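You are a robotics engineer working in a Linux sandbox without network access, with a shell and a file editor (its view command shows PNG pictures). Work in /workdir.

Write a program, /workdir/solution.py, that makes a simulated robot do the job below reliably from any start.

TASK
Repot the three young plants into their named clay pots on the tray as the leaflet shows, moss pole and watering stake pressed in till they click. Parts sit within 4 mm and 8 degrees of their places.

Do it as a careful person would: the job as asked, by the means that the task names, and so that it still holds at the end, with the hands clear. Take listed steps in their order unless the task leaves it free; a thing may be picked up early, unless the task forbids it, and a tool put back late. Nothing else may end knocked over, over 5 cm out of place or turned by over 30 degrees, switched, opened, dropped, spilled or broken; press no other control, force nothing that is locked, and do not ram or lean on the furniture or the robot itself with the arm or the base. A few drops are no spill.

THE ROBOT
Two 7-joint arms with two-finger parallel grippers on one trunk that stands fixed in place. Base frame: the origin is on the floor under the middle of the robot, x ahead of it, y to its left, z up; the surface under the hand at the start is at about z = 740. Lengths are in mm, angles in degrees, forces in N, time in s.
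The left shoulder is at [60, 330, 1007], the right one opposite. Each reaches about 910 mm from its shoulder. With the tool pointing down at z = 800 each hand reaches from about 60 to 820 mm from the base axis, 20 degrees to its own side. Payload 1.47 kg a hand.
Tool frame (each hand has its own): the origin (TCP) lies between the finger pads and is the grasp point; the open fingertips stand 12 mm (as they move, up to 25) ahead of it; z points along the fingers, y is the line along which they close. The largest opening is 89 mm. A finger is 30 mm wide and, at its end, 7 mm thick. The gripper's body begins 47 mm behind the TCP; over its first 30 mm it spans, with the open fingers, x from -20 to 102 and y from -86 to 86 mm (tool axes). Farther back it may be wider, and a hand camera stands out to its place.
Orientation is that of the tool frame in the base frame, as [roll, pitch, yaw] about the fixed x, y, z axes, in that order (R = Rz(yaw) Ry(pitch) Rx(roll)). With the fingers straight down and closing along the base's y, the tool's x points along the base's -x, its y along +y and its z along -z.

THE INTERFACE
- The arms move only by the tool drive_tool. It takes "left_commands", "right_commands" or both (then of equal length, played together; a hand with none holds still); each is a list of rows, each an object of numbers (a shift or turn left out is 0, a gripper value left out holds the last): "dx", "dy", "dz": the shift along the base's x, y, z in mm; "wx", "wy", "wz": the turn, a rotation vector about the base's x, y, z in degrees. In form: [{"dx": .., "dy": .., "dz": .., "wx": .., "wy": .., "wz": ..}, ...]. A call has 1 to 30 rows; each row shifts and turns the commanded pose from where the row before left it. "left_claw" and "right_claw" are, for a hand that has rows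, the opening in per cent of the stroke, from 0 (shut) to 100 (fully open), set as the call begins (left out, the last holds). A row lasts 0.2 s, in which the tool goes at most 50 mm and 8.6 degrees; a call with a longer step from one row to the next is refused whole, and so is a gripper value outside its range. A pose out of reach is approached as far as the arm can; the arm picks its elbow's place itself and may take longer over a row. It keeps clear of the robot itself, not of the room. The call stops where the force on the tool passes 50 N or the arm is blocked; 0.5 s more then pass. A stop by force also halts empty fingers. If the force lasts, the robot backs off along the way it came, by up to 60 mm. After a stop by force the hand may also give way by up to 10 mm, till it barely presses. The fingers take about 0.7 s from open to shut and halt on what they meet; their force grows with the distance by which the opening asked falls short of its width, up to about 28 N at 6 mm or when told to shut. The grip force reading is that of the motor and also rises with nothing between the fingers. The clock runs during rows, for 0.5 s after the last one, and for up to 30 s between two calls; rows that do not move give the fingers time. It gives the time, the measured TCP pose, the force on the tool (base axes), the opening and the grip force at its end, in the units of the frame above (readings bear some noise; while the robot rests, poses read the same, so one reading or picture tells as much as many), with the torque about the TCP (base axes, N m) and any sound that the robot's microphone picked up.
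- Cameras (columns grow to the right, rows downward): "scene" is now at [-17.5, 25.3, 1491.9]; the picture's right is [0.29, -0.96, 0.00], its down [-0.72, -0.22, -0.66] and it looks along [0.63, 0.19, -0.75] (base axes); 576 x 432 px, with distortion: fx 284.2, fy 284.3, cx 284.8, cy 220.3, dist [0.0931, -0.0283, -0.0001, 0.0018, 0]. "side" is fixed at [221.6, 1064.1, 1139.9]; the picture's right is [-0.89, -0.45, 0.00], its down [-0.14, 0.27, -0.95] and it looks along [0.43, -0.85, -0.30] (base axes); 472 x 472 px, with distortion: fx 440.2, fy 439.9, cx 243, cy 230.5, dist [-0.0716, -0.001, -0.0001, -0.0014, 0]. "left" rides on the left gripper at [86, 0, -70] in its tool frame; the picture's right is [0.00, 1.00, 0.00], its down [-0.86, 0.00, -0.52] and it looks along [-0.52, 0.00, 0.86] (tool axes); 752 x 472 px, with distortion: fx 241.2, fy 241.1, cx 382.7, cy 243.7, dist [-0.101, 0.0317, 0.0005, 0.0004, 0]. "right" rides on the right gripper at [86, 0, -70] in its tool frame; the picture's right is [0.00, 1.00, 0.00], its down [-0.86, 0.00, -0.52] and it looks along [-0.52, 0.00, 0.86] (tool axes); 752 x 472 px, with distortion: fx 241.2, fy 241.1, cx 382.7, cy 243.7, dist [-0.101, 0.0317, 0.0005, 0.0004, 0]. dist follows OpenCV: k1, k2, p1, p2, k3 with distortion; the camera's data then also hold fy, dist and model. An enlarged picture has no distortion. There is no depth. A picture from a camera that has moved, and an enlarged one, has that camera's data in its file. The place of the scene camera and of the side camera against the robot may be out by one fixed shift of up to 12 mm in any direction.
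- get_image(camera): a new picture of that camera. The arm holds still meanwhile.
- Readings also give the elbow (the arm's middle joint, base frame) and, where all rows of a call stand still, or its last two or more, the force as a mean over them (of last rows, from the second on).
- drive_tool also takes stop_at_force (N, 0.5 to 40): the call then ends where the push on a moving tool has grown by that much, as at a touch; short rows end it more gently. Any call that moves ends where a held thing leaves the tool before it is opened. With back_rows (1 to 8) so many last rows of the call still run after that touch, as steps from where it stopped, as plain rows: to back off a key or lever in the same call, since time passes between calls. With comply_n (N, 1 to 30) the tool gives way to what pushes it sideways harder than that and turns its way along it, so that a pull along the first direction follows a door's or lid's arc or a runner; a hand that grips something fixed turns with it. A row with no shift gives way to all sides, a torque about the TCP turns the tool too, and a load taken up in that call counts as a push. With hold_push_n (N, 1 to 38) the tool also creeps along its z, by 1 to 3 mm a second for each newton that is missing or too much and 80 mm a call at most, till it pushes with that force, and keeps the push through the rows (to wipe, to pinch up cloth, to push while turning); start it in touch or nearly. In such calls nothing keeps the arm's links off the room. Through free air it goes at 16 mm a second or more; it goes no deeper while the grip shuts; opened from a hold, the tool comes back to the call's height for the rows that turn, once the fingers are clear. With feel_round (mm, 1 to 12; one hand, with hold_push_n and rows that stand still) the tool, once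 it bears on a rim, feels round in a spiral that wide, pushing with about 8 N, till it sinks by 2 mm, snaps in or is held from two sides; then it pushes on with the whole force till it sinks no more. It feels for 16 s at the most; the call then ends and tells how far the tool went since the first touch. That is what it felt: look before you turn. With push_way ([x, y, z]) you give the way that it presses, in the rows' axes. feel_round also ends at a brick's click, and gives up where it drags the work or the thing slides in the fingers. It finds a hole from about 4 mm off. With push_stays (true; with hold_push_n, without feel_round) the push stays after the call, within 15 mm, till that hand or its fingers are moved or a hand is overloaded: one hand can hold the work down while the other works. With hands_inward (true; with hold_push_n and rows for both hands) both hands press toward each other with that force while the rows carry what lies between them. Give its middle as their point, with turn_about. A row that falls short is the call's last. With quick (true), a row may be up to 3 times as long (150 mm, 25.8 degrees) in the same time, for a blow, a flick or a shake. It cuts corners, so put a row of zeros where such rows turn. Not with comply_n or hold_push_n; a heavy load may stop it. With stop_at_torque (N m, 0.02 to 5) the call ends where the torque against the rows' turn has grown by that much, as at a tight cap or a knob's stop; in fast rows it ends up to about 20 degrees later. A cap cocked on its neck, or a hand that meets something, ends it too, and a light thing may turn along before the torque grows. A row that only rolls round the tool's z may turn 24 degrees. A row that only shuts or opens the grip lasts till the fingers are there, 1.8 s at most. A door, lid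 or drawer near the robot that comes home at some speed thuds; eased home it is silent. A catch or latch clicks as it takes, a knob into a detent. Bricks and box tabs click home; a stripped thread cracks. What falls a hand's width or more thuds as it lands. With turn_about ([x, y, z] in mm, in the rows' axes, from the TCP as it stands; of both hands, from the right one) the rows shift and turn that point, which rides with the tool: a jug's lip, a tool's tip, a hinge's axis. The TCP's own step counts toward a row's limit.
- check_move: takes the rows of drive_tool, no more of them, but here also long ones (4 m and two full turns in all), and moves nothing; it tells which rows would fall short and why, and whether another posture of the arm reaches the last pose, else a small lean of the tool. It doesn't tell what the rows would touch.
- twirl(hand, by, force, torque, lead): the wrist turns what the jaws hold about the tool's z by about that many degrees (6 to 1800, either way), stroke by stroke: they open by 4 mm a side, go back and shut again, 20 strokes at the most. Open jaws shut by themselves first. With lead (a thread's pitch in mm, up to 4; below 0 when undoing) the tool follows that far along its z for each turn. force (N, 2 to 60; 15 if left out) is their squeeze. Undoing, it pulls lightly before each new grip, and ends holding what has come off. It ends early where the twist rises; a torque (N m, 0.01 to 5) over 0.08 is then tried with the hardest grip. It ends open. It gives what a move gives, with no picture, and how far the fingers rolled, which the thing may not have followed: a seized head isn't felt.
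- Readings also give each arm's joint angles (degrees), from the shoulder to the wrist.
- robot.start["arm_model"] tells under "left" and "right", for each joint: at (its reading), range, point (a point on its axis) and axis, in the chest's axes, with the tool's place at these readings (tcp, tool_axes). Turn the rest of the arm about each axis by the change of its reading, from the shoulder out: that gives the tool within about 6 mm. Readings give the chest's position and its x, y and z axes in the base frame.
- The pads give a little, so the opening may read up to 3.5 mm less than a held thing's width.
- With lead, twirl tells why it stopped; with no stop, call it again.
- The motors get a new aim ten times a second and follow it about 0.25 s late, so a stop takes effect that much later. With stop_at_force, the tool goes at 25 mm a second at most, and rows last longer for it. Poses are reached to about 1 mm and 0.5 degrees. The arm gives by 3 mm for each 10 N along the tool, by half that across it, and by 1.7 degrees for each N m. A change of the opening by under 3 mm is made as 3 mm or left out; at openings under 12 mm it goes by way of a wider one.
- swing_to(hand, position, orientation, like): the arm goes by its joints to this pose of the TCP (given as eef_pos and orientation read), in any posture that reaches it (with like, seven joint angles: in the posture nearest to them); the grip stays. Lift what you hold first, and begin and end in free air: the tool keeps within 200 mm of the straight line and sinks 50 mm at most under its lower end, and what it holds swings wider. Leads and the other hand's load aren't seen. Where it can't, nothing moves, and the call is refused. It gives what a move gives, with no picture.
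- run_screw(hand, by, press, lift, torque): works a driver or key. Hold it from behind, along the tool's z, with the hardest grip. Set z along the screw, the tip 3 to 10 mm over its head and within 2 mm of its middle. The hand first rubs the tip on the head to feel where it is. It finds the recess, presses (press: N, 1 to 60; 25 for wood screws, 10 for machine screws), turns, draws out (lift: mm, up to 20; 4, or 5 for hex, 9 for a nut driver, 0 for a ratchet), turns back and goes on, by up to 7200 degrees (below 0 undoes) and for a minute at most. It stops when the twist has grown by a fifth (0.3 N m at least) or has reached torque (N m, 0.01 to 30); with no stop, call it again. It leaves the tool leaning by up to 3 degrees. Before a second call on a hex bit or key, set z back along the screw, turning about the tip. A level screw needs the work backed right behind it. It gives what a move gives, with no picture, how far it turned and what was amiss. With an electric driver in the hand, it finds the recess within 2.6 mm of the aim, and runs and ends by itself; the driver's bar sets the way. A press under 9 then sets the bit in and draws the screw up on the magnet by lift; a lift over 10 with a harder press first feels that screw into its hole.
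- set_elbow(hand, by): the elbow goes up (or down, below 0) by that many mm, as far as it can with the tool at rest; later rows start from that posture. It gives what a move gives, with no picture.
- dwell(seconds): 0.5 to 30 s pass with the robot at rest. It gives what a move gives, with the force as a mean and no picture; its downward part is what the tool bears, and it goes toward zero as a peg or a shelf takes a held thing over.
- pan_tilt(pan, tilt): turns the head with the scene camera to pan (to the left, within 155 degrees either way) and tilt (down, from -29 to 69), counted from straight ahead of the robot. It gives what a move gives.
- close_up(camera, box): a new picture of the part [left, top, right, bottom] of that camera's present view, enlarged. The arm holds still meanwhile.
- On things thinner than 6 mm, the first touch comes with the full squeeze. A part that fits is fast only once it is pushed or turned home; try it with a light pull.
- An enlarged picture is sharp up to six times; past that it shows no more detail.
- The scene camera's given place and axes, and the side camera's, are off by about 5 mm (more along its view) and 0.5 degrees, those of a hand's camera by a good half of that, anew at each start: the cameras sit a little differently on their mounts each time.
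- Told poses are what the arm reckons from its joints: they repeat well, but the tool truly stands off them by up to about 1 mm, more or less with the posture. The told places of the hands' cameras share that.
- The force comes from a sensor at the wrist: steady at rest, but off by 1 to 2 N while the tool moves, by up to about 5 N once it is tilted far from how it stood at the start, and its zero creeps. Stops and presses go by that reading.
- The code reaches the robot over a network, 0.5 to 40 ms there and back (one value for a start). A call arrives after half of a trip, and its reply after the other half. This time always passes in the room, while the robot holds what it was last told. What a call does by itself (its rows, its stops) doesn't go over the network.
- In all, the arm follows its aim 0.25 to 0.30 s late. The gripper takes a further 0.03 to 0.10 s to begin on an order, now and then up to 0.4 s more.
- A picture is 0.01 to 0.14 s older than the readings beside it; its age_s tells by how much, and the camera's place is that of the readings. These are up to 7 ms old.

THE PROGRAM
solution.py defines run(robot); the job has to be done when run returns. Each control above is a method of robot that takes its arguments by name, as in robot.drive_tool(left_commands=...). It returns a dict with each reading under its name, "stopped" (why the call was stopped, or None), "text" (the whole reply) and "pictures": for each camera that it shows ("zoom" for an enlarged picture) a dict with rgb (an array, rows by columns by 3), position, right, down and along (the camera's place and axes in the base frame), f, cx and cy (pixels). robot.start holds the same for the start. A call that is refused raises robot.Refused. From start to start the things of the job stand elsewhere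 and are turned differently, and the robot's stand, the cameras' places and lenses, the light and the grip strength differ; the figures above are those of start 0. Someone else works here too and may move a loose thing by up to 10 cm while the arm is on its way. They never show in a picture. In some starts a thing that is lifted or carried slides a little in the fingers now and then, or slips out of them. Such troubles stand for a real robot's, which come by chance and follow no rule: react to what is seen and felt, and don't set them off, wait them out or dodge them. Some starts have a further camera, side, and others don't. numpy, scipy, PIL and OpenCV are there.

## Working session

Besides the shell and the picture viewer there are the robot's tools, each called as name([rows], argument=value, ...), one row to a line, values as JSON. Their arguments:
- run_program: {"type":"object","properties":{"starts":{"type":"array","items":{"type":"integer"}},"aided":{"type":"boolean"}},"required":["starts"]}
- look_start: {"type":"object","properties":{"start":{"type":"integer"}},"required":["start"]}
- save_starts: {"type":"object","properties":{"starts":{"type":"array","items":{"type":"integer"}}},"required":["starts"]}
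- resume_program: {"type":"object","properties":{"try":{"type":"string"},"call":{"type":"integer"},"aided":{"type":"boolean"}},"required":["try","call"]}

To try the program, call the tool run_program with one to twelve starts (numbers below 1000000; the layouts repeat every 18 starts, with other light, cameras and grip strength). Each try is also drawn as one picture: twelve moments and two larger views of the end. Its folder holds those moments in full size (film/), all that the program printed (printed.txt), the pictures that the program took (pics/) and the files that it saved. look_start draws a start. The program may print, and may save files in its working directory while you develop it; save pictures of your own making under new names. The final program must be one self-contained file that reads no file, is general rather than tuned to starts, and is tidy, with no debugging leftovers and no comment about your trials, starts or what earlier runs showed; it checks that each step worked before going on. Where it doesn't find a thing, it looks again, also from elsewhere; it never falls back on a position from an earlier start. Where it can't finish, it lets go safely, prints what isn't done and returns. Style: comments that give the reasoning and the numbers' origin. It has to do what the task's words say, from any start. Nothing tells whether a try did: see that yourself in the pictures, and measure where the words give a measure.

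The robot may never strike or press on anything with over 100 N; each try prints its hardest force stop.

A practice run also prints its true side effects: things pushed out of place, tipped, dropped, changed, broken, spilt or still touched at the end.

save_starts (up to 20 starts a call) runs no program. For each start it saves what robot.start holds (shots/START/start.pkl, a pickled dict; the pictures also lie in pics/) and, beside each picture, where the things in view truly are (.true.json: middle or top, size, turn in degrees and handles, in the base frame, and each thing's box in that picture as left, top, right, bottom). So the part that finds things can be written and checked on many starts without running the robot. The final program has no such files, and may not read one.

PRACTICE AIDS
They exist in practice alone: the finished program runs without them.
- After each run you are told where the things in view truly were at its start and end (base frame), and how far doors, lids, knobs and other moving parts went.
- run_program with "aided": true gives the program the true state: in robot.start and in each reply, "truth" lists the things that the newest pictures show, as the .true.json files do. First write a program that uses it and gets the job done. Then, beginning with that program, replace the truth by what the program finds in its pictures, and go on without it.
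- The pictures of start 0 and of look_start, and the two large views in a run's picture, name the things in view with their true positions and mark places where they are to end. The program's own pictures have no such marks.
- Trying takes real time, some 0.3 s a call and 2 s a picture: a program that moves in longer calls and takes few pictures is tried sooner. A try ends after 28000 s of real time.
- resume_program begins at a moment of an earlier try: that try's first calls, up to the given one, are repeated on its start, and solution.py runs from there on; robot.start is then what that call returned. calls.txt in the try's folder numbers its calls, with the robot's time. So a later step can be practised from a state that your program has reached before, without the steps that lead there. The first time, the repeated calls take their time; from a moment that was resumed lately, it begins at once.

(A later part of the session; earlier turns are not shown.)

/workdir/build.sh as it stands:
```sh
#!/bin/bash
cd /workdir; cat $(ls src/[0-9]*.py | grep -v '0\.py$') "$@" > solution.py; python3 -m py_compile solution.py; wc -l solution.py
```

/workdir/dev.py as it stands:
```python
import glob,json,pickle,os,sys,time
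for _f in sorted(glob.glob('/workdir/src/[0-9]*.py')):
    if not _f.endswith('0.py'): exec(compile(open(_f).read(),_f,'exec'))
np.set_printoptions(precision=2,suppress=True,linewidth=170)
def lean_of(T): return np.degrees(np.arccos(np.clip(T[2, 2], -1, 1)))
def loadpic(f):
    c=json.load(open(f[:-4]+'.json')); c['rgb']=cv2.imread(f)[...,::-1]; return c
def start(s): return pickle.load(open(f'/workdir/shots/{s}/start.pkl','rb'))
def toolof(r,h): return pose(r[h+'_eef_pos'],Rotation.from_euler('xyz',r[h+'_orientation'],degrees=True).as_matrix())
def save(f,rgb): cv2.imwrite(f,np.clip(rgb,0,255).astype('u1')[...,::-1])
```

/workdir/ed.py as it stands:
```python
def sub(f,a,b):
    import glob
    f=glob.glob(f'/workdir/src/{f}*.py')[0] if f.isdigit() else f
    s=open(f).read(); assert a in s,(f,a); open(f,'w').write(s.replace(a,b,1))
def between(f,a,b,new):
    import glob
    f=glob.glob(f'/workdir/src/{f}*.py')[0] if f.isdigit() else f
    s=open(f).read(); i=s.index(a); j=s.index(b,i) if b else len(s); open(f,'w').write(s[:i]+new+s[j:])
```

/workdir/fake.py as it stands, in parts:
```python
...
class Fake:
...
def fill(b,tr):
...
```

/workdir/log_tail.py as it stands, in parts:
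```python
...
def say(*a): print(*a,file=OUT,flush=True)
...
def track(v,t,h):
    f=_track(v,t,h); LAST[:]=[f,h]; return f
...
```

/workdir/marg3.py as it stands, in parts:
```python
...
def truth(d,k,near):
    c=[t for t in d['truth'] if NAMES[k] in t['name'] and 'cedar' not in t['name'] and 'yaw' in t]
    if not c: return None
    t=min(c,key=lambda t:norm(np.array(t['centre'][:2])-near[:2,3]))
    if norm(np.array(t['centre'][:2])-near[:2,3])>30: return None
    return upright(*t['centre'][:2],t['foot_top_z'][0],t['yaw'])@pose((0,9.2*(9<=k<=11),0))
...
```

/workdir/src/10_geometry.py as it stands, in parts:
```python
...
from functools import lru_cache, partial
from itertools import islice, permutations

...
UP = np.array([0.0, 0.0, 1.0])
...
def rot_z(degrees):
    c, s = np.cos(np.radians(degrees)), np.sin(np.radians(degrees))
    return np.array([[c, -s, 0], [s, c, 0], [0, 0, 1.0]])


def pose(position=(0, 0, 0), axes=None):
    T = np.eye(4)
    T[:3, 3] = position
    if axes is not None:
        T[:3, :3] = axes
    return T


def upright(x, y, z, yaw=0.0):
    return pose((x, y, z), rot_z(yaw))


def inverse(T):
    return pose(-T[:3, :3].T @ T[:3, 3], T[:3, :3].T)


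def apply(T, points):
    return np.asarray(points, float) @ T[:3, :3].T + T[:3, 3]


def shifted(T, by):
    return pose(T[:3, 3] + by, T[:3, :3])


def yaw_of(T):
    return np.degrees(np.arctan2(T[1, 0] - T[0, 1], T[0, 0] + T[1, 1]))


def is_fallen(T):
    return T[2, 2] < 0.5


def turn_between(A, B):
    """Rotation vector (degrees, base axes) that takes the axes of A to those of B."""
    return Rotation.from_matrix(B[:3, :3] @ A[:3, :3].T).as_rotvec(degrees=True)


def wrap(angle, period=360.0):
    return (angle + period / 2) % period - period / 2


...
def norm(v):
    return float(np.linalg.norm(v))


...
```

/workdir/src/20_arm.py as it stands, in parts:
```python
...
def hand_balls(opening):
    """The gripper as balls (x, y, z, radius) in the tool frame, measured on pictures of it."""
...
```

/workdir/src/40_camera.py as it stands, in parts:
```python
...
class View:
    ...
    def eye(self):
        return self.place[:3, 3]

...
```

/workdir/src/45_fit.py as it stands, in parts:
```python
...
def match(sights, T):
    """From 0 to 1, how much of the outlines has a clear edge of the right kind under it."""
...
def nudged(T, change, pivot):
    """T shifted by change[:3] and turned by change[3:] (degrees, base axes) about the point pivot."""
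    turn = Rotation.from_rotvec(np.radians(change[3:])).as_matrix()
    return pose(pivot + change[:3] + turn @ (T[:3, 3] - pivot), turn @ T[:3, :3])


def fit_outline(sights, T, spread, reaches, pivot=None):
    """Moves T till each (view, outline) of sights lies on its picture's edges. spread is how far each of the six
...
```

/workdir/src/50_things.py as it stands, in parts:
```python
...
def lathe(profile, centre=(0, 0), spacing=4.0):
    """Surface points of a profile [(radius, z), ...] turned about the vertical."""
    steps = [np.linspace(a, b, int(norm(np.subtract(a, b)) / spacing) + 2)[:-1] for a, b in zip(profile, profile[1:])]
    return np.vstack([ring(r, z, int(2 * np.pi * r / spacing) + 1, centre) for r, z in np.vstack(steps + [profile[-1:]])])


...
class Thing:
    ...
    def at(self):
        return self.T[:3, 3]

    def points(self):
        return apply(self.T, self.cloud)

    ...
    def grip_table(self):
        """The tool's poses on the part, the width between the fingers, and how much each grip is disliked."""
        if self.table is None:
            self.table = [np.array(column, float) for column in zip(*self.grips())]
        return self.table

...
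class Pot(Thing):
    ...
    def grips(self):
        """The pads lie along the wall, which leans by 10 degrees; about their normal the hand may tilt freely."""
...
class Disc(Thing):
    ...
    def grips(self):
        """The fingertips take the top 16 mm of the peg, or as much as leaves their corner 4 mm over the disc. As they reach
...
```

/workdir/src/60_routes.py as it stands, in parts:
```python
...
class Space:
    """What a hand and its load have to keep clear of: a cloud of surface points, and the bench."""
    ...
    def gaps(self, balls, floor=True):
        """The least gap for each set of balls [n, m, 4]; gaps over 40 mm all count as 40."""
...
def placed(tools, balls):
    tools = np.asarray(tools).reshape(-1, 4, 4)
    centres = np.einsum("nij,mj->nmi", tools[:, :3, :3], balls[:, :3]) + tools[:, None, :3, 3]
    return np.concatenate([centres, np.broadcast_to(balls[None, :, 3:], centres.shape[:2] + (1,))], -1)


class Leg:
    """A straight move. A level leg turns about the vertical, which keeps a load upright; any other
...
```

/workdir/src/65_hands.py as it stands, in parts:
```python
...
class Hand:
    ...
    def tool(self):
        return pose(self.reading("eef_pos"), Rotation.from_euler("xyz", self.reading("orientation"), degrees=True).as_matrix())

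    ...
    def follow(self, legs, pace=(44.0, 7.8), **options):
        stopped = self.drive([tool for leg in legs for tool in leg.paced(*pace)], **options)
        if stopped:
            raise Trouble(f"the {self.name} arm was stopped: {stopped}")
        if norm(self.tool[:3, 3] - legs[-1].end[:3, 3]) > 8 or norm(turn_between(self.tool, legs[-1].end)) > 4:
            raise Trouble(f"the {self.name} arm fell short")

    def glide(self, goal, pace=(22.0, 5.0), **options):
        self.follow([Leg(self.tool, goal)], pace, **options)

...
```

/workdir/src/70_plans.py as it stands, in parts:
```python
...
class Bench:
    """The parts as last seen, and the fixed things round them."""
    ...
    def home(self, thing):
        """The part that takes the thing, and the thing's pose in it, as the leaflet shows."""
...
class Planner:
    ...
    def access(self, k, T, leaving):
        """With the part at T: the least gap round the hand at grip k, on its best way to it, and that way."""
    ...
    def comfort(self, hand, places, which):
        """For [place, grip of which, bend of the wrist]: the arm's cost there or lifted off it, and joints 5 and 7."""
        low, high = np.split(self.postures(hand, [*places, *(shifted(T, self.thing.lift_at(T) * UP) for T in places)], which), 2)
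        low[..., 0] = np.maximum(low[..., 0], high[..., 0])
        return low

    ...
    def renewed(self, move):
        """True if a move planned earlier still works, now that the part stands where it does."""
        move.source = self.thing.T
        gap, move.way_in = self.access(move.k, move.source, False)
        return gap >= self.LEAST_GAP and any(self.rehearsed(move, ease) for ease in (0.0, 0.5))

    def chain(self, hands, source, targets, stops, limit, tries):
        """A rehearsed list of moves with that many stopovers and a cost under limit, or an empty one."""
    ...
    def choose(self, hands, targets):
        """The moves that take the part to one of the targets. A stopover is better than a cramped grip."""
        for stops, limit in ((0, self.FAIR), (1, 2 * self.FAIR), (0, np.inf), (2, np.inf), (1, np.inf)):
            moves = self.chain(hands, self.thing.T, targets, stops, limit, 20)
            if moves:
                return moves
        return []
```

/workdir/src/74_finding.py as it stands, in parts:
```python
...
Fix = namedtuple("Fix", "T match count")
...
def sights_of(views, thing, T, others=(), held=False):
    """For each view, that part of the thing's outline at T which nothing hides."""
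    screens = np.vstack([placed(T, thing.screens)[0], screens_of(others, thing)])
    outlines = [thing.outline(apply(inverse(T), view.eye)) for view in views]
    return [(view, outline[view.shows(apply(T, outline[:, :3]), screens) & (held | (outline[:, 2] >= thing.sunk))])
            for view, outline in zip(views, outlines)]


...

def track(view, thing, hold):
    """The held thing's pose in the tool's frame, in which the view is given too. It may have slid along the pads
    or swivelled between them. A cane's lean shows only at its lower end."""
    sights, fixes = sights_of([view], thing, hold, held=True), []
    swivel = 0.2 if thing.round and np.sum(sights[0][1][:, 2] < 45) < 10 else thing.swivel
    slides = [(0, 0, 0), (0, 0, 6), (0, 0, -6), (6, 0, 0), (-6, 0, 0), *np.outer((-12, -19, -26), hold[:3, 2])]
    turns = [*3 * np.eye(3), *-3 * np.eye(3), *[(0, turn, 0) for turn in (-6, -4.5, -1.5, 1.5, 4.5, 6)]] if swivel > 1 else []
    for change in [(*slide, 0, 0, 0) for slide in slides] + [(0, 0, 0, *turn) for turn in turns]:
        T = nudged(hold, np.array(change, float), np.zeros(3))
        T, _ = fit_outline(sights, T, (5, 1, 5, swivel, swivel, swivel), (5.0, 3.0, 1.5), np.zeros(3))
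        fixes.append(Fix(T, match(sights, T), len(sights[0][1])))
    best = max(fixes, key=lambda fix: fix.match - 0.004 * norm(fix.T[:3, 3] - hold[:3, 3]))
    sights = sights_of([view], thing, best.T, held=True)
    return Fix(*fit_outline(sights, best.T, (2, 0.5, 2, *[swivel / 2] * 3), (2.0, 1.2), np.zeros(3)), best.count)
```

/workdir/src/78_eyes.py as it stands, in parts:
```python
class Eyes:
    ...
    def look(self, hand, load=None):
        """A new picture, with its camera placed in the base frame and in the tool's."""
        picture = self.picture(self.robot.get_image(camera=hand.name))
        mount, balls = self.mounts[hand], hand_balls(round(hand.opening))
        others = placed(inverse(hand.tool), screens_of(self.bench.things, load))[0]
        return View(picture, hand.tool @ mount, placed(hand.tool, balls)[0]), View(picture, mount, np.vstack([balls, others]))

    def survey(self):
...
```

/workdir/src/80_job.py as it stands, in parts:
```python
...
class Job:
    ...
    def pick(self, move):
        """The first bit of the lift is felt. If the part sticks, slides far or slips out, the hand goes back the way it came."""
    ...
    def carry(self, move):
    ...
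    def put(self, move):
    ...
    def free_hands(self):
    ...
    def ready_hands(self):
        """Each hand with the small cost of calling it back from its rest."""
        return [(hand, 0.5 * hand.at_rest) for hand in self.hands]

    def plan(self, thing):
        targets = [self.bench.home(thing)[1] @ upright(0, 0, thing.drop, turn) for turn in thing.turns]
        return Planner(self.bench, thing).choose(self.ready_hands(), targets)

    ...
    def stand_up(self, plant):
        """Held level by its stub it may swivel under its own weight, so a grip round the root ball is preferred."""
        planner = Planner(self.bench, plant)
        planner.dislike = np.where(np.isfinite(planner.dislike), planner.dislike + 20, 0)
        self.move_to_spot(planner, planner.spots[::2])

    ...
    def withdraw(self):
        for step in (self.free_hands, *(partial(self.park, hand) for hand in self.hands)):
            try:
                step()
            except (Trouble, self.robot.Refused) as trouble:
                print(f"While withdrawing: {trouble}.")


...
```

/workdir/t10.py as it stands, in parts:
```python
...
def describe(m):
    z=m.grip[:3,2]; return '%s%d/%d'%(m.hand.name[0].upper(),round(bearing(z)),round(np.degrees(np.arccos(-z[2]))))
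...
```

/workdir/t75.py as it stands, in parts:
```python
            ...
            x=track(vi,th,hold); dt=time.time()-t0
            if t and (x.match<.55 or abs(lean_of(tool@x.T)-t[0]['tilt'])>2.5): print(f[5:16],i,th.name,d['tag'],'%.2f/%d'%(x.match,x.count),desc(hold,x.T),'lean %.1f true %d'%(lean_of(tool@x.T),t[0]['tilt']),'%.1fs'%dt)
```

View /workdir/a.png

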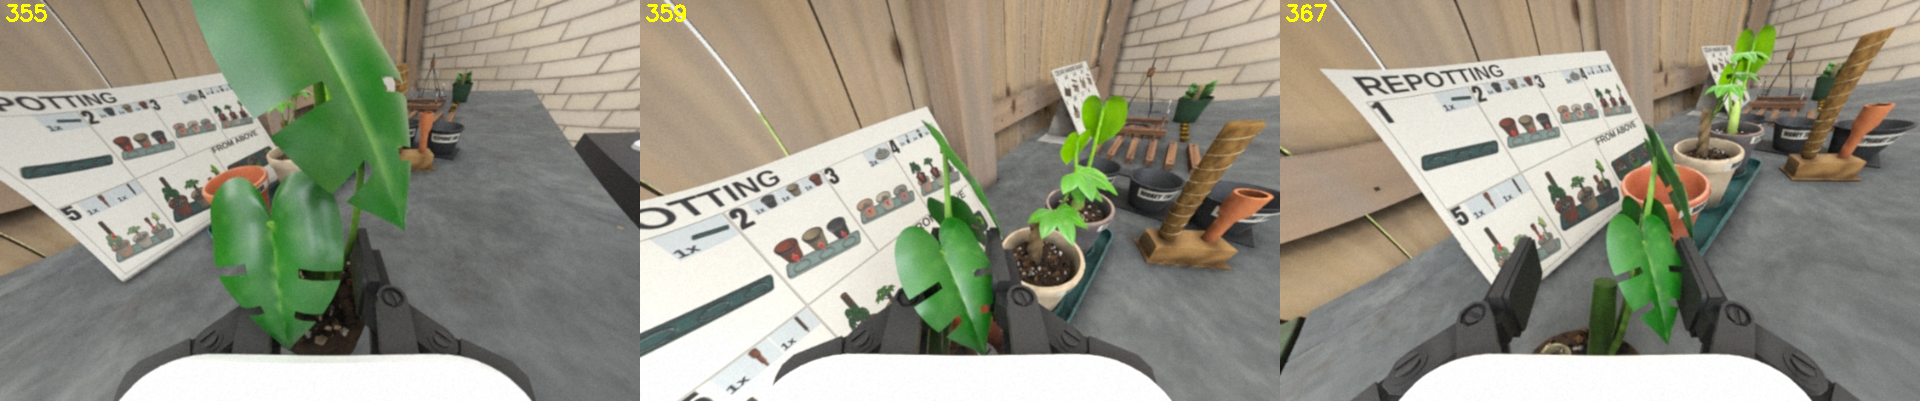

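```bash
cd /workdir && python3 - <<'E'
import sys; sys.path.insert(0,'/workdir')
from ed import *
between('74','def track(view',None,'''def track(view, thing, hold):
    """The held thing's pose in the tool's frame, in which the view is given too. It may have slid along the pads
    or swivelled between them, a plant held by stub and stalk by up to 16 degrees. A cane's lean shows only at its lower end."""
    def fitted(slide, turn):
        T = nudged(hold, np.r_[slide, turn].astype(float), np.zeros(3))
        T, _ = fit_outline(sights, T, (5, 1, 5, swivel, swivel, swivel), (5.0, 3.0, 1.5), np.zeros(3))
        return Fix(T, match(sights, T), len(sights[0][1]))

    def worth(fix):
        return fix.match - 0.004 * norm(fix.T[:3, 3] - hold[:3, 3])

    sights, still = sights_of([view], thing, hold, held=True), np.zeros(3)
    swivel = 0.2 if thing.round and np.sum(sights[0][1][:, 2] < 45) < 10 else thing.swivel
    slides = [still, (0, 0, 6), (0, 0, -6), (6, 0, 0), (-6, 0, 0), *np.outer((-12, -19, -26), hold[:3, 2])]
    turns = [*3 * np.eye(3), *-3 * np.eye(3), *[(0, turn, 0) for turn in (-6, -4.5, -1.5, 1.5, 4.5, 6)]] if swivel > 1 else []
    best = max([fitted(slide, still) for slide in slides] + [fitted(still, turn) for turn in turns], key=worth)
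    if isinstance(thing, Plant) and best.match < 0.5:
        turns = product((-7, 0, 7), (-15, -10, -5, 0, 5, 10, 15), (-6, 0, 6))
        best = max([best] + [fitted(*change) for change in product((still, -12 * hold[:3, 2]), turns)], key=worth)
    sights = sights_of([view], thing, best.T, held=True)
    return Fix(*fit_outline(sights, best.T, (2, 0.5, 2, *[swivel / 2] * 3), (2.0, 1.2), np.zeros(3)), best.count)
''')
sub('10','islice, permutations','islice, permutations, product')
E
sed -i 's/x.match<.55 or abs/x.match<.43 or dt>.6 and norm(turn_between(hold,x.T))>3 or abs/' t75.py; python3 t75.py | cut -c1-150 | head -40; cat t10.py
```

```text
044_start78 375 track 0.72/130 shift@tcp [0.3 0.  0.9] turn [ 0.3  0.5 -0.2] lean 0.6 0.2s
044_start78 379 track 0.73/130 shift@tcp [-4.   3.4  0.3] turn [ 1.2 -5.3 -9.9] lean 11.3 1.1s
044_start78 382 track 0.71/176 shift@tcp [-3.2  4.3  0.6] turn [  1.8  -5.1 -12.1] lean 12.7 0.2s
044_start82 441 track 0.74/125 shift@tcp [ 0.8  0.7 -0. ] turn [ 0.4  0.6 -1.6] lean 1.7 0.1s
044_start82 446 track 0.36/125 shift@tcp [ 3.2  1.4 -0.6] turn [ 8.9 -2.4 -3.2] lean 3.0 1.1s
044_start82 448 track 0.38/125 shift@tcp [ 3.4  1.7 -0.7] turn [ 8.8 -2.6 -3. ] lean 2.3 1.1s
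044_start81 355 track 0.72/124 shift@tcp [-0.8 -0.5  0.8] turn [-1.4  0.3 -0.2] lean 0.5 0.1s
044_start81 359 track 0.16/124 shift@tcp [-0.4 -0.7  0.9] turn [-0.7  1.  -2.4] lean 1.8 1.0s
041_start58 52 money tree lift 0.49/114 shift@tcp [ 0.2 -0.3 -2. ] turn [ 1.2 -0.8  3. ] lean 1.2 true 1 1.2s
041_start61 52 money tree lift 0.43/102 shift@tcp [-1.6 -0.1  2. ] turn [0.1 1.2 0.4] lean 1.3 true 0 1.0s
041_start61 57 money tree lift 0.38/160 shift@tcp [ 0.3 -0.4 -1.3] turn [-1.3 -0.6 -1.4] lean 1.9 true 1 1.1s
043_start72 62 money tree lift 0.41/150 shift@tcp [ 1.8 -0.4 -0.2] turn [ 1.4  1.9 -0.4] lean 1.8 true 0 1.1s
043_start76 69 monstera near 0.32/118 shift@tcp [-9.1  2.5  1.7] turn [ 5.8 -4.3 -7.6] lean 8.4 true 16 1.1s
043_start76 70 monstera near 0.07/137 shift@tcp [1.5 0.6 0.4] turn [ 4.8  0.1 -1.4] lean 1.0 true 10 1.1s
045_start78 62 money tree lift 0.68/157 shift@tcp [-13.6   1.6   5.7] turn [-2.   0.9 -4.1] lean 4.5 true 3 1.2s
from fake import *
import dev
G=dev.Job.__init__.__globals__
def describe(m):
    z=m.grip[:3,2]; return '%s%d/%d'%(m.hand.name[0].upper(),round(bearing(z)),round(np.degrees(np.arccos(-z[2]))))
class FakeSurvey:
    def __init__(s,b,v): s.b=b; s.views=v; s.old={t:t.T for t in b.things}
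    def missing(s):
        if s.b.tray.T is None: fill(s.b,truth(N))
        s.seen={t:t.T for t in s.b.things}
        if s.b.is_home(s.b.canes[1]) and not DONE:
            DONE.append(1)
            for p in s.b.plants: s.seen[p]=p.T@upright(0,0,0,7)
        return []
DONE=[]
_g=Job.straighten
def st(s,p):
    _g(s,p); print(' turn',p.name[:4],describe(s.move) if abs(s.bench.skew(p))<1 else 'FAILED',end=';')
Job.straighten=st
G['Survey']=FakeSurvey
Eyes.look=lambda s,h:(None,None); Eyes.has_slid=Eyes.find=Eyes.watch=lambda *a:None
def rl(s):
    if s.unread: s.job.park_both(); s.unread.clear()
Eyes.read_labels=rl
Hand.opening=property(lambda h:h.gape if h.gape else h.rig.move.width)
_feel=Hand.feel
def feel(h,goal,force,step=5.):
    if 1<step<=3 and h.load is not None:
        if step==3 and not h.load.drop*h.rig.move.final: goal=shifted(goal,9*UP)
        if step==3: _feel(h,goal,force,step)
        else: h.clicked=True
        return True
    return _feel(h,goal,force,step)
Hand.feel=feel
_put=Job.put
def put(s,move):
    t=move.thing; print(' ',t.name[:4],describe(move),'' if move.final else 'STOP',end=';'); _put(s,move)
Job.put=put
if __name__=='__main__':
  for N in map(int,sys.argv[1:]):
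    DONE.clear(); print('start',N,end=''); T0=time.process_time(); f=Fake(N); run(f); print('   cpu',round(time.process_time()-T0),'t',round(f.t),flush=True)
```

```bash
cd /workdir && cat > t76.py <<'E'
from t10 import *
def chain_for(N,dis):
    f=Fake(N); j=Job(f); b=j.bench; fill(b,truth(N))
    for t in (*b.pots,*b.discs,*b.plants[1:]): t.T=b.home(t)[1]
    m=b.plants[0]; D=m.grip_table()[2]
    for k,v in dis.items(): D[k]=v
    t0=time.time(); ms=j.plan(m)
    return ' '.join(describe(x)+'(%.0f)'%Planner(b,m).access(x.k,x.target,True)[0] for x in ms)+' %.0fs'%(time.time()-t0)
for N in range(int(sys.argv[1]),18,2): print(N,'%-42s'%chain_for(N,{}),'|',chain_for(N,{0:0,1:0,2:12,3:12,5:9}),flush=True)
E
(python3 t76.py 0 > o1 2>&1 &  python3 t76.py 1 > o2 2>&1; wait); cat o1 o2 | sort -n | cut -c1-150; grep -h -A7 -- '--- monstera .* az 2 ' runs/04*/log.txt | grep -E 'feel|TROUBLE' | cut -c1-100
```

```text
0 R45/75(5) L-90/45(7) L45/85(4) 15s         | R45/75(5) L-90/45(7) L45/85(4) 5s
1 R-40/60(7) L-40/60(7) L2/84(3) 41s         | R-40/60(7) L-40/60(7) L2/84(3) 30s
2 R45/85(9) L-90/45(7) L45/85(4) 15s         | R45/75(5) L-90/45(7) L45/85(4) 4s
3 R45/75(2) L-90/45(7) L45/85(4) 47s         | R45/75(2) L-90/45(7) L45/85(4) 10s
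4 R45/85(9) L45/85(9) L2/84(3) 26s           | R45/75(5) L-90/45(3) L2/84(3) 11s
5 R45/75(5) L-90/45(5) L45/85(4) 17s         | R45/75(5) L-40/60(7) L45/85(4) 27s
6 R45/75(5) L45/85(4) 19s                    | R45/75(5) L-40/60(7) L2/84(3) 36s
7 R45/75(5) L-90/45(6) L45/85(4) 27s         | R45/75(5) L-90/45(7) L2/84(3) 13s
8 R45/85(9) L-90/45(7) L45/85(4) 51s         | R45/75(5) L-90/45(7) L45/85(4) 42s
9 R45/75(5) L45/85(4) 8s                     | R45/75(5) L-40/60(7) L45/85(4) 54s
10 R45/75(5) L-90/45(7) L45/85(4) 15s         | R45/75(5) L-90/45(7) L45/85(4) 4s
11 R45/85(9) L-90/45(7) L45/85(4) 35s         | R45/75(5) L-90/45(7) L45/85(4) 13s
12 R45/75(5) L45/75(5) L2/84(3) 32s           | R45/75(5) L-40/60(7) L2/84(3) 12s
13 R45/75(3) R177/80(14) L45/85(4) 48s        | R45/75(3) R177/80(14) L45/85(4) 36s
14 R45/85(8) L-90/45(7) L45/85(4) 41s         |  113s
15 R45/75(5) L45/85(4) 19s                    | R45/75(5) L-40/60(7) L45/85(4) 19s
16 R45/75(5) L45/75(5) L2/84(3) 48s           | R45/75(5) L-90/45(7) L2/84(3) 15s
17 R45/75(5) L-90/45(7) L45/85(4) 14s         | R-40/60(7) L-40/60(7) L2/84(3) 10s
```

```bash
cd /workdir && cat > t77.py <<'E'
from t10 import *
f=Fake(0); j=Job(f); b=j.bench; fill(b,truth(0))
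for t in (*b.pots,*b.discs,*b.plants[1:]): t.T=b.home(t)[1]
m=b.plants[0]; home=b.home(m)[1]; b.leaflet.T=shifted(b.leaflet.T,(100,0,0))
P=Planner(b,m); core=np.vstack([m.stalks,lathe([(8.5,72),(8.5,m.top)],m.stub,1.5)])
def ev(az,tilt,h,beyond,lean,aside=0):
    m.holds=[((az,),tilt,180,h,beyond,aside,lean,0)]; g,w,_=next(m.grips()); P.grips=np.array([g]); P.widths=np.array([w],float); P.known={}
    Q=apply(inverse(g),core); i=np.flatnonzero((abs(Q[:,0])<15)&(abs(Q[:,2]+3)<27)); a,c=Q[i[Q[i,1].argmin()]],Q[i[Q[i,1].argmax()]]
    return min(P.access(0,home,True)[0],P.access(0,home,False)[0]),w,c[2]-a[2]
if __name__=='__main__':
  for az in map(int,sys.argv[1:]):
    for lean in (7,10,13):
        R=[(*ev(az,t,h,be,lean),t,h,be) for t in (76,80,85,89) for h in (107,110,113,116) for be in (9,13)]
        R.sort(reverse=True); print(az,lean,' | '.join('gap %.1f w%d dz %.1f t%d h%d b%d'%r for r in R[:3]),flush=True)
E
(python3 t77.py 44 51 > o1 2>&1 &  python3 t77.py 48 54 > o2 2>&1; wait); cat o1 o2 | sort -n | cut -c1-150
```

```text
44 10 gap 6.1 w34 dz 2.7 t89 h116 b9 | gap 5.7 w34 dz 2.7 t89 h116 b13 | gap 4.8 w34 dz 2.8 t85 h113 b9
44 13 gap 4.5 w35 dz 2.7 t89 h116 b9 | gap 4.4 w35 dz 2.7 t89 h116 b13 | gap 3.3 w34 dz 2.7 t85 h113 b9
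44 7 gap 7.4 w35 dz 2.7 t89 h116 b9 | gap 6.5 w35 dz 2.7 t89 h116 b13 | gap 6.4 w34 dz 2.7 t85 h113 b9
48 10 gap 4.5 w35 dz 1.8 t89 h116 b9 | gap 4.3 w35 dz 1.8 t89 h116 b13 | gap 3.7 w34 dz 1.9 t85 h113 b9
48 13 gap 3.6 w35 dz 1.8 t89 h116 b9 | gap 3.6 w35 dz 1.8 t89 h116 b13 | gap 3.1 w34 dz 1.9 t85 h113 b9
48 7 gap 5.3 w34 dz 1.8 t89 h113 b13 | gap 5.3 w34 dz 1.8 t89 h113 b9 | gap 5.1 w35 dz 1.7 t89 h116 b9
51 10 gap 3.4 w34 dz 23.0 t89 h113 b13 | gap 3.4 w34 dz 23.0 t89 h113 b9 | gap 2.4 w35 dz 23.3 t89 h116 b9
51 13 gap 1.7 w35 dz 0.0 t89 h116 b9 | gap 1.7 w35 dz 0.0 t89 h116 b13 | gap 1.3 w34 dz 0.2 t85 h113 b9
51 7 gap 5.3 w34 dz 0.0 t89 h113 b9 | gap 3.9 w34 dz 0.0 t89 h113 b13 | gap 3.8 w33 dz 22.3 t85 h110 b9
54 10 gap 3.4 w35 dz 21.2 t89 h113 b9 | gap 2.6 w35 dz 21.2 t89 h113 b13 | gap 2.3 w34 dz 20.7 t85 h110 b9
54 13 gap 1.3 w36 dz 24.4 t85 h113 b9 | gap 0.8 w36 dz 21.5 t89 h116 b13 | gap 0.3 w36 dz 21.5 t89 h116 b9
54 7 gap 4.5 w35 dz 20.3 t89 h113 b9 | gap 3.8 w35 dz 20.5 t85 h110 b9 | gap 3.1 w35 dz 20.3 t89 h113 b13
```

```bash
cd /workdir && cat > creep_tail.py <<'E'


CAND=[(44,85,110,11,7),(51,89,113,10,7),(51,89,113,10,10),(51,85,110,10,7),(48,87,113,11,10),(51,89,116,11,13),(43,75,101,10,7),(51,75,101,10,7),(51,75,103,10,10),(53,87,112,10,9)]
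def _run(robot):
    job=Job(robot); b=job.bench; job.eyes.survey(); m=b.plants[0]; left=job.hands[0]
    Bench.is_home=lambda *a,**k:False
    def spots(): 
        S=[upright(*T[:3,3],-70) for T in Planner(b,m).spots if yaw_of(T)==0 and T[0,3]>450]
        return sorted(S,key=lambda T:norm(T[:2,3]-(560,100)))[:8]
    for move in Planner(b,m).choose(job.ready_hands(),spots()[:3]):
        if Planner(b,m).renewed(move): move.final=False; job.pick(move); job.put(move)
    usual=m.holds; carry=Job.carry
    def shake(s,move):
        h=move.hand; h0=h.hold; t0=s.state['t']; base=h.tool; o0=h.opening; out=[]
        up=shifted(base,60*UP); h.glide(up)
        for n in range(2):
            for d,a in (((-30,60,40),-25),((0,-20,0),10),((-30,60,40),-25),((0,0,0),0)):
                h.follow([Leg(h.tool,pose(up[:3,3]+d,rot_z(a)@up[:3,:3]))],(32.,7.))
            f=track(s.eyes.look(h,h.load)[1],m,h0); t=[t for t in SPY.truth if 'monstera' in t['name']]
            out.append('t%d m%.2f %s %s op%.1f tr %s'%(s.state['t']-t0,f.match,(f.T@inverse(h0))[:3,3].round().astype(int),turn_between(h0,f.T).round(1),h.opening-o0,t and (t[0]['tilt'],round(wrap(t[0]['yaw']-yaw_of(h.tool@h0))))))
            if f.match>.42: h.hold=f.T
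        say('CREEP',CUR,'o%.1f'%o0,' | '.join(out)); carry(s,move)
    Job.carry=shake
    for CUR in CAND*2:
        az,tilt,h,be,lean=CUR; m.holds=[((az,),tilt,180,h,be,0,lean,0)]; m.table=None
        try:
            ms=Planner(b,m).chain([(left,0)],m.T,spots(),0,np.inf,20)
            if not ms: say('CREEP',CUR,'no plan'); continue
            ms[0].final=False; job.pick(ms[0]); job.put(ms[0])
        except Trouble:
            Job.carry=carry; job.free_hands(); job.eyes.survey(); m.holds=usual; m.table=None
            if is_fallen(m.T): job.stand_up(m)
            for move in Planner(b,m).choose(job.ready_hands(),spots()[:3]):
                if Planner(b,m).renewed(move): move.final=False; job.pick(move); job.put(move)
            Job.carry=shake
    job.withdraw()
E
./build.sh log_tail.py creep_tail.py
```

```text
2355 solution.py
```

run_program(starts=[78,81,82], aided=true)

```text
start 78: the program ran to its end; ended at 625 s after 335 calls; force stops 0; side effects: none; picture: runs/046_start78/film.png
truly, at the start (base frame, mm): windowsill tray middle [708.0, 133.0, 750.0], turned -90.0 degrees; terracotta windowsill pot middle [708.0, 437.0, 790.0], turned 170.0 degrees; drain disc middle [379.0, 15.0, 755.0], turned -104.0 degrees; young monstera middle [682.0, -172.0, 861.0], turned 6.0 degrees; cream windowsill pot middle [439.0, 461.0, 790.0], turned 96.0 degrees; drain disc middle [557.0, 98.0, 755.0], turned 175.0 degrees; young money tree middle [568.0, -186.0, 856.0], turned 6.0 degrees; slate windowsill pot middle [523.0, 264.0, 790.0], turned 46.0 degrees; drain disc middle [860.0, -30.0, 755.0], turned 93.0 degrees; young elephant ear middle [453.0, -197.0, 872.0], turned 6.0 degrees; moss pole middle [586.0, -40.0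, 857.0], turned -99.0 degrees; watering stake middle [527.0, -31.0, 808.0], turned -99.0 degrees; cane block middle [556.0, -36.0, 759.0], turned -99.0 degrees; nursery pack middle [567.0, -176.0, 777.0], turned -84.0 degrees
truly, at the end (base frame, mm): windowsill tray middle [708.0, 133.0, 750.0], turned -90.0 degrees; terracotta windowsill pot middle [708.0, 437.0, 790.0], turned 170.0 degrees; drain disc middle [379.0, 15.0, 755.0], turned -104.0 degrees; young monstera middle [596.0, 324.0, 784.0], turned -1.0 degrees; cream windowsill pot middle [437.0, 462.0, 790.0], turned 96.0 degrees; drain disc middle [557.0, 98.0, 755.0], turned 175.0 degrees; young money tree middle [568.0, -186.0, 856.0], turned 6.0 degrees; slate windowsill pot middle [524.0, 261.0, 790.0], turned 42.0 degrees; drain disc middle [860.0, -30.0, 755.0], turned 93.0 degrees; young elephant ear middle [453.0, -197.0, 872.0], turned 6.0 degrees; moss pole middle [586.0, -40.0, 857.0], turned -99.0 degrees; watering stake middle [527.0, -31.0, 808.0], turned -99.0 degrees; leaflet middle [925.0, 319.0, 873.0], turned -87.0 degrees; cane block middle [556.0, -36.0, 759.0], turned -99.0 degrees
truly, parts that move: brown carton right bottom flap turns from 90 (shut) to 0 (open) degrees: -0 at the start, -0 to -0 on the way, -0 at the end; brown carton right wall turns from 90 (shut) to 0 (open) degrees: 2 at the start, 2 to 2 on the way, 2 at the end; brown carton back bottom flap turns from 90 (shut) to 0 (open) degrees: 0 at the start, 0 to 0 on the way, 0 at the end; brown carton back wall turns from 90 (shut) to 0 (open) degrees: 178 at the start, 178 to 178 on the way, 178 at the end; brown carton right top flap turns from 90 (shut) to 0 (open) degrees: -0 at the start, -0 to -0 on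 the way, -0 at the end; brown carton back top flap turns from 90 (shut) to 0 (open) degrees: 0 at the start, 0 to 0 on the way, 0 at the end
r, planner.spots[::2])
    ~~~~~~~~~~~~~~~~~^^^^^^^^^^^^^^^^^^^^^^^^^^^^^
  File "solution.py", line 2145, in move_to_spot
    self.pick(move)
    ~~~~~~~~~^^^^^^
  File "solution.py", line 2282, in f
    r=g(*a,**k)
  File "solution.py", line 1957, in pick
    raise Trouble(f"the {thing.name} did not come along as it was taken")
<run_path>.Trouble: the monstera did not come along as it was taken

start 81: the program ran to its end; ended at 36 s after 14 calls; force stops 0; side effects: none; picture: runs/046_start81/film.png
truly, at the start (base frame, mm): windowsill tray middle [724.0, 155.0, 750.0], turned -93.0 degrees; terracotta windowsill pot middle [716.0, 461.0, 790.0], turned -151.0 degrees; drain disc middle [601.0, 242.0, 755.0], turned -174.0 degrees; young monstera middle [728.0, -213.0, 861.0], turned -4.0 degrees; cream windowsill pot middle [521.0, 527.0, 790.0], turned -29.0 degrees; drain disc middle [437.0, 154.0, 755.0], turned -81.0 degrees; young money tree middle [614.0, -206.0, 856.0], turned -4.0 degrees; slate windowsill pot middle [519.0, 352.0, 790.0], turned 170.0 degrees; drain disc middle [581.0, 76.0, 755.0], turned 45.0 degrees; young elephant ear middle [499.0, -197.0, 872.0], turned -4.0 degrees; moss pole middle [579.0, -48.0, 857.0], turned -62.0 degrees; watering stake middle [526.0, -76.0, 808.0], turned -62.0 degrees; nursery pack middle [614.0, -196.0, 777.0], turned -94.0 degrees; cane block middle [552.0, -62.0, 759.0], turned -62.0 degrees; cedar slat middle [525.0, -515.0, 750.0], turned -88.0 degrees
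truly, at the end (base frame, mm): windowsill tray middle [724.0, 155.0, 750.0], turned -93.0 degrees; terracotta windowsill pot middle [716.0, 461.0, 790.0], turned -151.0 degrees; drain disc middle [601.0, 242.0, 755.0], turned -174.0 degrees; young monstera middle [728.0, -213.0, 861.0], turned -4.0 degrees; cream windowsill pot middle [521.0, 527.0, 790.0], turned -29.0 degrees; drain disc middle [437.0, 154.0, 755.0], turned -81.0 degrees; young money tree middle [614.0, -206.0, 856.0], turned -4.0 degrees; slate windowsill pot middle [519.0, 352.0, 790.0], turned 170.0 degrees; drain disc middle [581.0, 76.0, 755.0], turned 45.0 degrees; young elephant ear middle [499.0, -197.0, 872.0], turned -4.0 degrees; moss pole middle [579.0, -48.0, 857.0], turned -62.0 degrees; watering stake middle [526.0, -76.0, 808.0], turned -62.0 degrees

start 82: the program ran to its end; ended at 39 s after 14 calls; force stops 0; side effects: none; picture: runs/046_start82/film.png
truly, at the start (base frame, mm): windowsill tray middle [720.0, 230.0, 750.0], turned -90.0 degrees; terracotta windowsill pot middle [686.0, 597.0, 790.0], turned -163.0 degrees; drain disc middle [378.0, 94.0, 755.0], turned 63.0 degrees; young monstera middle [819.0, -67.0, 861.0], turned 1.0 degrees; cream windowsill pot middle [454.0, 592.0, 790.0], turned -64.0 degrees; drain disc middle [611.0, 211.0, 755.0], turned -171.0 degrees; young money tree middle [704.0, -70.0, 856.0], turned 1.0 degrees; slate windowsill pot middle [479.0, 304.0, 790.0], turned -84.0 degrees; drain disc middle [491.0, 165.0, 755.0], turned 123.0 degrees; young elephant ear middle [589.0, -71.0, 872.0], turned 1.0 degrees; moss pole middle [591.0, 46.0, 857.0], turned -89.0 degrees; watering stake middle [531.0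, 44.0, 808.0], turned -89.0 degrees; cane block middle [561.0, 45.0, 759.0], turned -89.0 degrees; nursery pack middle [704.0, -60.0, 777.0], turned -89.0 degrees; cedar slat middle [525.0, -415.0, 750.0], turned -88.0 degrees; cedar slat middle [577.0, -419.0, 750.0], turned -91.0 degrees
truly, at the end (base frame, mm): windowsill tray middle [720.0, 230.0, 750.0], turned -90.0 degrees; terracotta windowsill pot middle [686.0, 597.0, 790.0], turned -163.0 degrees; drain disc middle [378.0, 94.0, 755.0], turned 63.0 degrees; young monstera middle [819.0, -67.0, 861.0], turned 1.0 degrees; cream windowsill pot middle [454.0, 592.0, 790.0], turned -64.0 degrees; drain disc middle [611.0, 211.0, 755.0], turned -171.0 degrees; young money tree middle [704.0, -70.0, 856.0], turned 1.0 degrees; slate windowsill pot middle [479.0, 304.0, 790.0], turned -84.0 degrees; drain disc middle [491.0, 165.0, 755.0], turned 123.0 degrees; young elephant ear middle [589.0, -71.0, 872.0], turned 1.0 degrees; moss pole middle [591.0, 46.0, 857.0], turned -89.0 degrees; watering stake middle [531.0, 44.0, 808.0], turned -89.0 degrees
```

```bash
cd /workdir && ./build.sh; grep -hE 'CREEP|TROUBLE' runs/046_start78/log.txt | cut -c1-190; grep -c 'no plan' runs/046_start8*/log.txt
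```

```text
2248 solution.py
CREEP (44, 85, 110, 11, 7) o31.6 t8 m0.68 [3 2 1] [ 1.  -1.2 -5.5] op-0.3 tr (6, 2) | t16 m0.59 [4 2 1] [ 1.9 -1.4 -6.1] op-0.9 tr (7, 3)
CREEP (51, 89, 113, 10, 7) o32.8 t9 m0.69 [ 0  1 -1] [ 5.5 -0.2  0.5] op0.0 tr (0, 5) | t17 m0.69 [ 0  1 -1] [ 5.4 -0.3  0.6] op0.0 tr (1, 6)
CREEP (51, 89, 113, 10, 10) o32.8 t9 m0.68 [2 2 0] [ 2.6 -0.8 -3.9] op-0.3 tr (4, 3) | t17 m0.65 [2 2 0] [ 2.7 -0.7 -4.6] op-0.3 tr (5, 3)
!!! TROUBLE the left arm fell short c188 t328
!!! TROUBLE no free way to carry the monstera c188 t328
!!! TROUBLE no free way to carry the monstera c188 t328
!!! TROUBLE no free way to carry the monstera c188 t328
!!! TROUBLE no free way to carry the monstera c188 t328
CREEP (48, 87, 113, 11, 10) o32.8 t9 m0.72 [1 1 0] [ 5.  -0.8  0.4] op0.0 tr (1, 6) | t17 m0.70 [1 1 1] [ 8.4 -1.5  0.3] op0.0 tr (1, 9)
CREEP (51, 89, 116, 11, 13) no plan
CREEP (43, 75, 101, 10, 7) o29.3 t9 m0.70 [1 2 0] [ 0.5  0.4 -3.1] op-0.9 tr (4, 2) | t17 m0.15 [ 0  0 -5] [ 7.4 -2.5 -0.5] op0.6 tr (16, 15)
!!! TROUBLE the monstera slid down in the fingers c305 t547
!!! TROUBLE the monstera did not come along as it was taken c335 t625
runs/046_start81/log.txt:20
runs/046_start82/log.txt:20
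```

```bash
cd /workdir && sed -n 1,200p src/20_arm.py | grep -n -A32 'def hand_balls' | cut -c1-170; cat > t78.py <<'E'
from t10 import *
for N in range(int(sys.argv[1]),18,2):
    f=Fake(N); j=Job(f); b=j.bench; fill(b,truth(N))
    for t in (*b.pots,*b.discs,*b.plants[1:]): t.T=b.home(t)[1]
    m=b.plants[0]; home=b.home(m)[1]; P=Planner(b,m); L=j.hands[0]
    tool=home@P.grips[0]; B=placed(tool,hand_balls(54))
    gl=Space([b.leaflet.points()],0).gaps(B)[0]; gf=Space(b.fixed,0).gaps(B)[0]
    q,el,wr,fo,cost=L.kinematics.best(tool[None],12.)
    print(N,home[:2,3].round(),round(yaw_of(home)),'leaflet',b.leaflet.at[:2].round(),round(yaw_of(b.leaflet.T)),'gap %.1f leaflet %.1f fixed %.1f'%(P.access(0,home,True)[0],gl,gf),'ik',cost.min().round(1),'comfort',P.comfort(L,[home],[0,2])[0,:,:,0].min(-1).round(1),flush=True)
E
(python3 t78.py 0 > o1 2>&1 &  python3 t78.py 1 > o2 2>&1; wait); cat o1 o2 | sort -n | cut -c1-150
```

```text
155:def hand_balls(opening):
156-    """The gripper as balls (x, y, z, radius) in the tool frame, measured on pictures of it."""
157-    half, tip = opening / 2, tip_reach(opening)
158-
159-    def block(xs, ys, zs, radius):
160-        return [(x, y, z, radius) for x in xs for y in ys for z in zs]
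161-
162-    def rod(start, end, radius, count):
163-        return [(*point, radius) for point in np.linspace(start, end, count)]
164-
165-    share = np.clip((opening - 10) / 79, 0, 1)
166-    knuckle, corner = (half + 12, tip - 47), (51.5 + 28.5 * share ** 0.8, -45.5 - 25.5 * share)
167-    bend = (half + 27, tip - 63)
168-    side = (block(np.linspace(-11.5, 11.5, 5), [half + 3.5], tip - np.linspace(3.5, 38, 7), 3.5)
169-            + block((-4, 4), [half + 10], tip - np.linspace(14, 38, 5), 4)
170-            + [ball for x in (-7, 7) for ball in rod((x, *knuckle), (x, 10 + 0.55 * half, -50), 8, 4)]
171-            + rod((0, *knuckle), (0, *bend), 7.5, 3) + rod((0, *bend), (0, *corner), 7, 4)
172-            + rod((0, *corner), (0, 48, corner[1] - 14), 7, 4)
173-            + block((-14, 15), (0, 14, 28, 41), [-57], 10) + block([0], (0, 14, 27), [-73], 26)
174-            + block((-16, 17), [39], (-75, -95, -115), 13) + block([0], (0, 21), [-103], 32)
175-            + block([0], (0, 14), [-135], 38) + block((-47, -38), [8], (-95, -113), 13)
176-            + block((83, 99), [7], (-78, -90), 12) + rod((40, 0, -124), (80, 0, -96), 8, 5)
177-            + rod((0, 0, -165), (0, 0, -250), 42, 4) + [(0, 46, -171, 12)])
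178-    side = np.array(side)
179-    return np.vstack([side, side[side[:, 1] > 0] * (1, -1, 1, 1)])
180-
181-
182-def arm_balls(tools, elbows, wrists, forearms):
183-    """Wrist and forearm as balls [n, m, 4]. The forearm leaves the wrist along its axis, then bends to the elbow."""
184-    neck = tools[:, :3, 3] - 235 * tools[:, :3, 2]
185-    bend = wrists - 150 * forearms
186-    parts = [(a + share * (b - a), radius) for a, b, radius, shares in
187-             ((neck, wrists, 52, (0.5, 1)), (wrists, bend, 55, (0.33, 0.67, 1)), (bend, elbows, 62, (0.25, 0.5, 0.75, 1)))
0 [724. 366.] -90 leaflet [829. 381.] -90 gap 3.0 leaflet 40.0 fixed 40.0 ik 7.7 comfort [7.7 0.9]
1 [726. 202.] -89 leaflet [833. 217.] -90 gap 3.0 leaflet 40.0 fixed 40.0 ik 0.3 comfort [0.9 0.4]
2 [707. 341.] -90 leaflet [812. 356.] -90 gap 3.0 leaflet 40.0 fixed 40.0 ik 1.1 comfort [1.1 1.1]
3 [741. 235.] -93 leaflet [839. 250.] -90 gap 3.0 leaflet 40.0 fixed 40.0 ik 2.6 comfort [2.6 0.8]
4 [724. 288.] -89 leaflet [831. 303.] -90 gap 3.0 leaflet 40.0 fixed 40.0 ik 0.4 comfort [0.6 0.4]
5 [703. 378.] -88 leaflet [813. 393.] -90 gap 3.0 leaflet 40.0 fixed 40.0 ik 2.4 comfort [2.4 1.1]
6 [708. 268.] -90 leaflet [813. 283.] -90 gap 3.0 leaflet 40.0 fixed 40.0 ik 0.3 comfort [0.9 0.5]
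7 [731. 230.] -91 leaflet [834. 245.] -90 gap 3.0 leaflet 40.0 fixed 40.0 ik 0.4 comfort [0.6 0.2]
8 [739. 284.] -90 leaflet [844. 299.] -90 gap 3.0 leaflet 40.0 fixed 40.0 ik 2.5 comfort [2.5 0.9]
9 [731. 290.] -93 leaflet [829. 305.] -90 gap 3.0 leaflet 40.0 fixed 40.0 ik 3.3 comfort [3.3 0.9]
10 [720. 365.] -90 leaflet [825. 380.] -90 gap 3.0 leaflet 40.0 fixed 40.0 ik 3.9 comfort [3.9 1. ]
11 [737. 207.] -92 leaflet [837. 222.] -90 gap 3.0 leaflet 40.0 fixed 40.0 ik 1.8 comfort [1.8 0.2]
12 [709. 322.] -87 leaflet [821. 337.] -90 gap 3.0 leaflet 40.0 fixed 40.0 ik 0.2 comfort [0.8 0.3]
13 [734. 276.] -95 leaflet [827. 292.] -90 gap 3.0 leaflet 40.0 fixed 40.0 ik 3.9 comfort [3.9 0.9]
14 [741. 362.] -94 leaflet [837. 377.] -90 gap 3.0 leaflet 40.0 fixed 40.0 ik inf comfort [inf  1.]
15 [720. 365.] -90 leaflet [825. 380.] -90 gap 3.0 leaflet 40.0 fixed 40.0 ik 3.9 comfort [3.9 1. ]
16 [724. 225.] -89 leaflet [831. 240.] -90 gap 3.0 leaflet 40.0 fixed 40.0 ik 0.3 comfort [0.9 0.6]
17 [739. 191.] -93 leaflet [837. 206.] -90 gap 3.0 leaflet 40.0 fixed 40.0 ik 2.0 comfort [2.  0.2]
```

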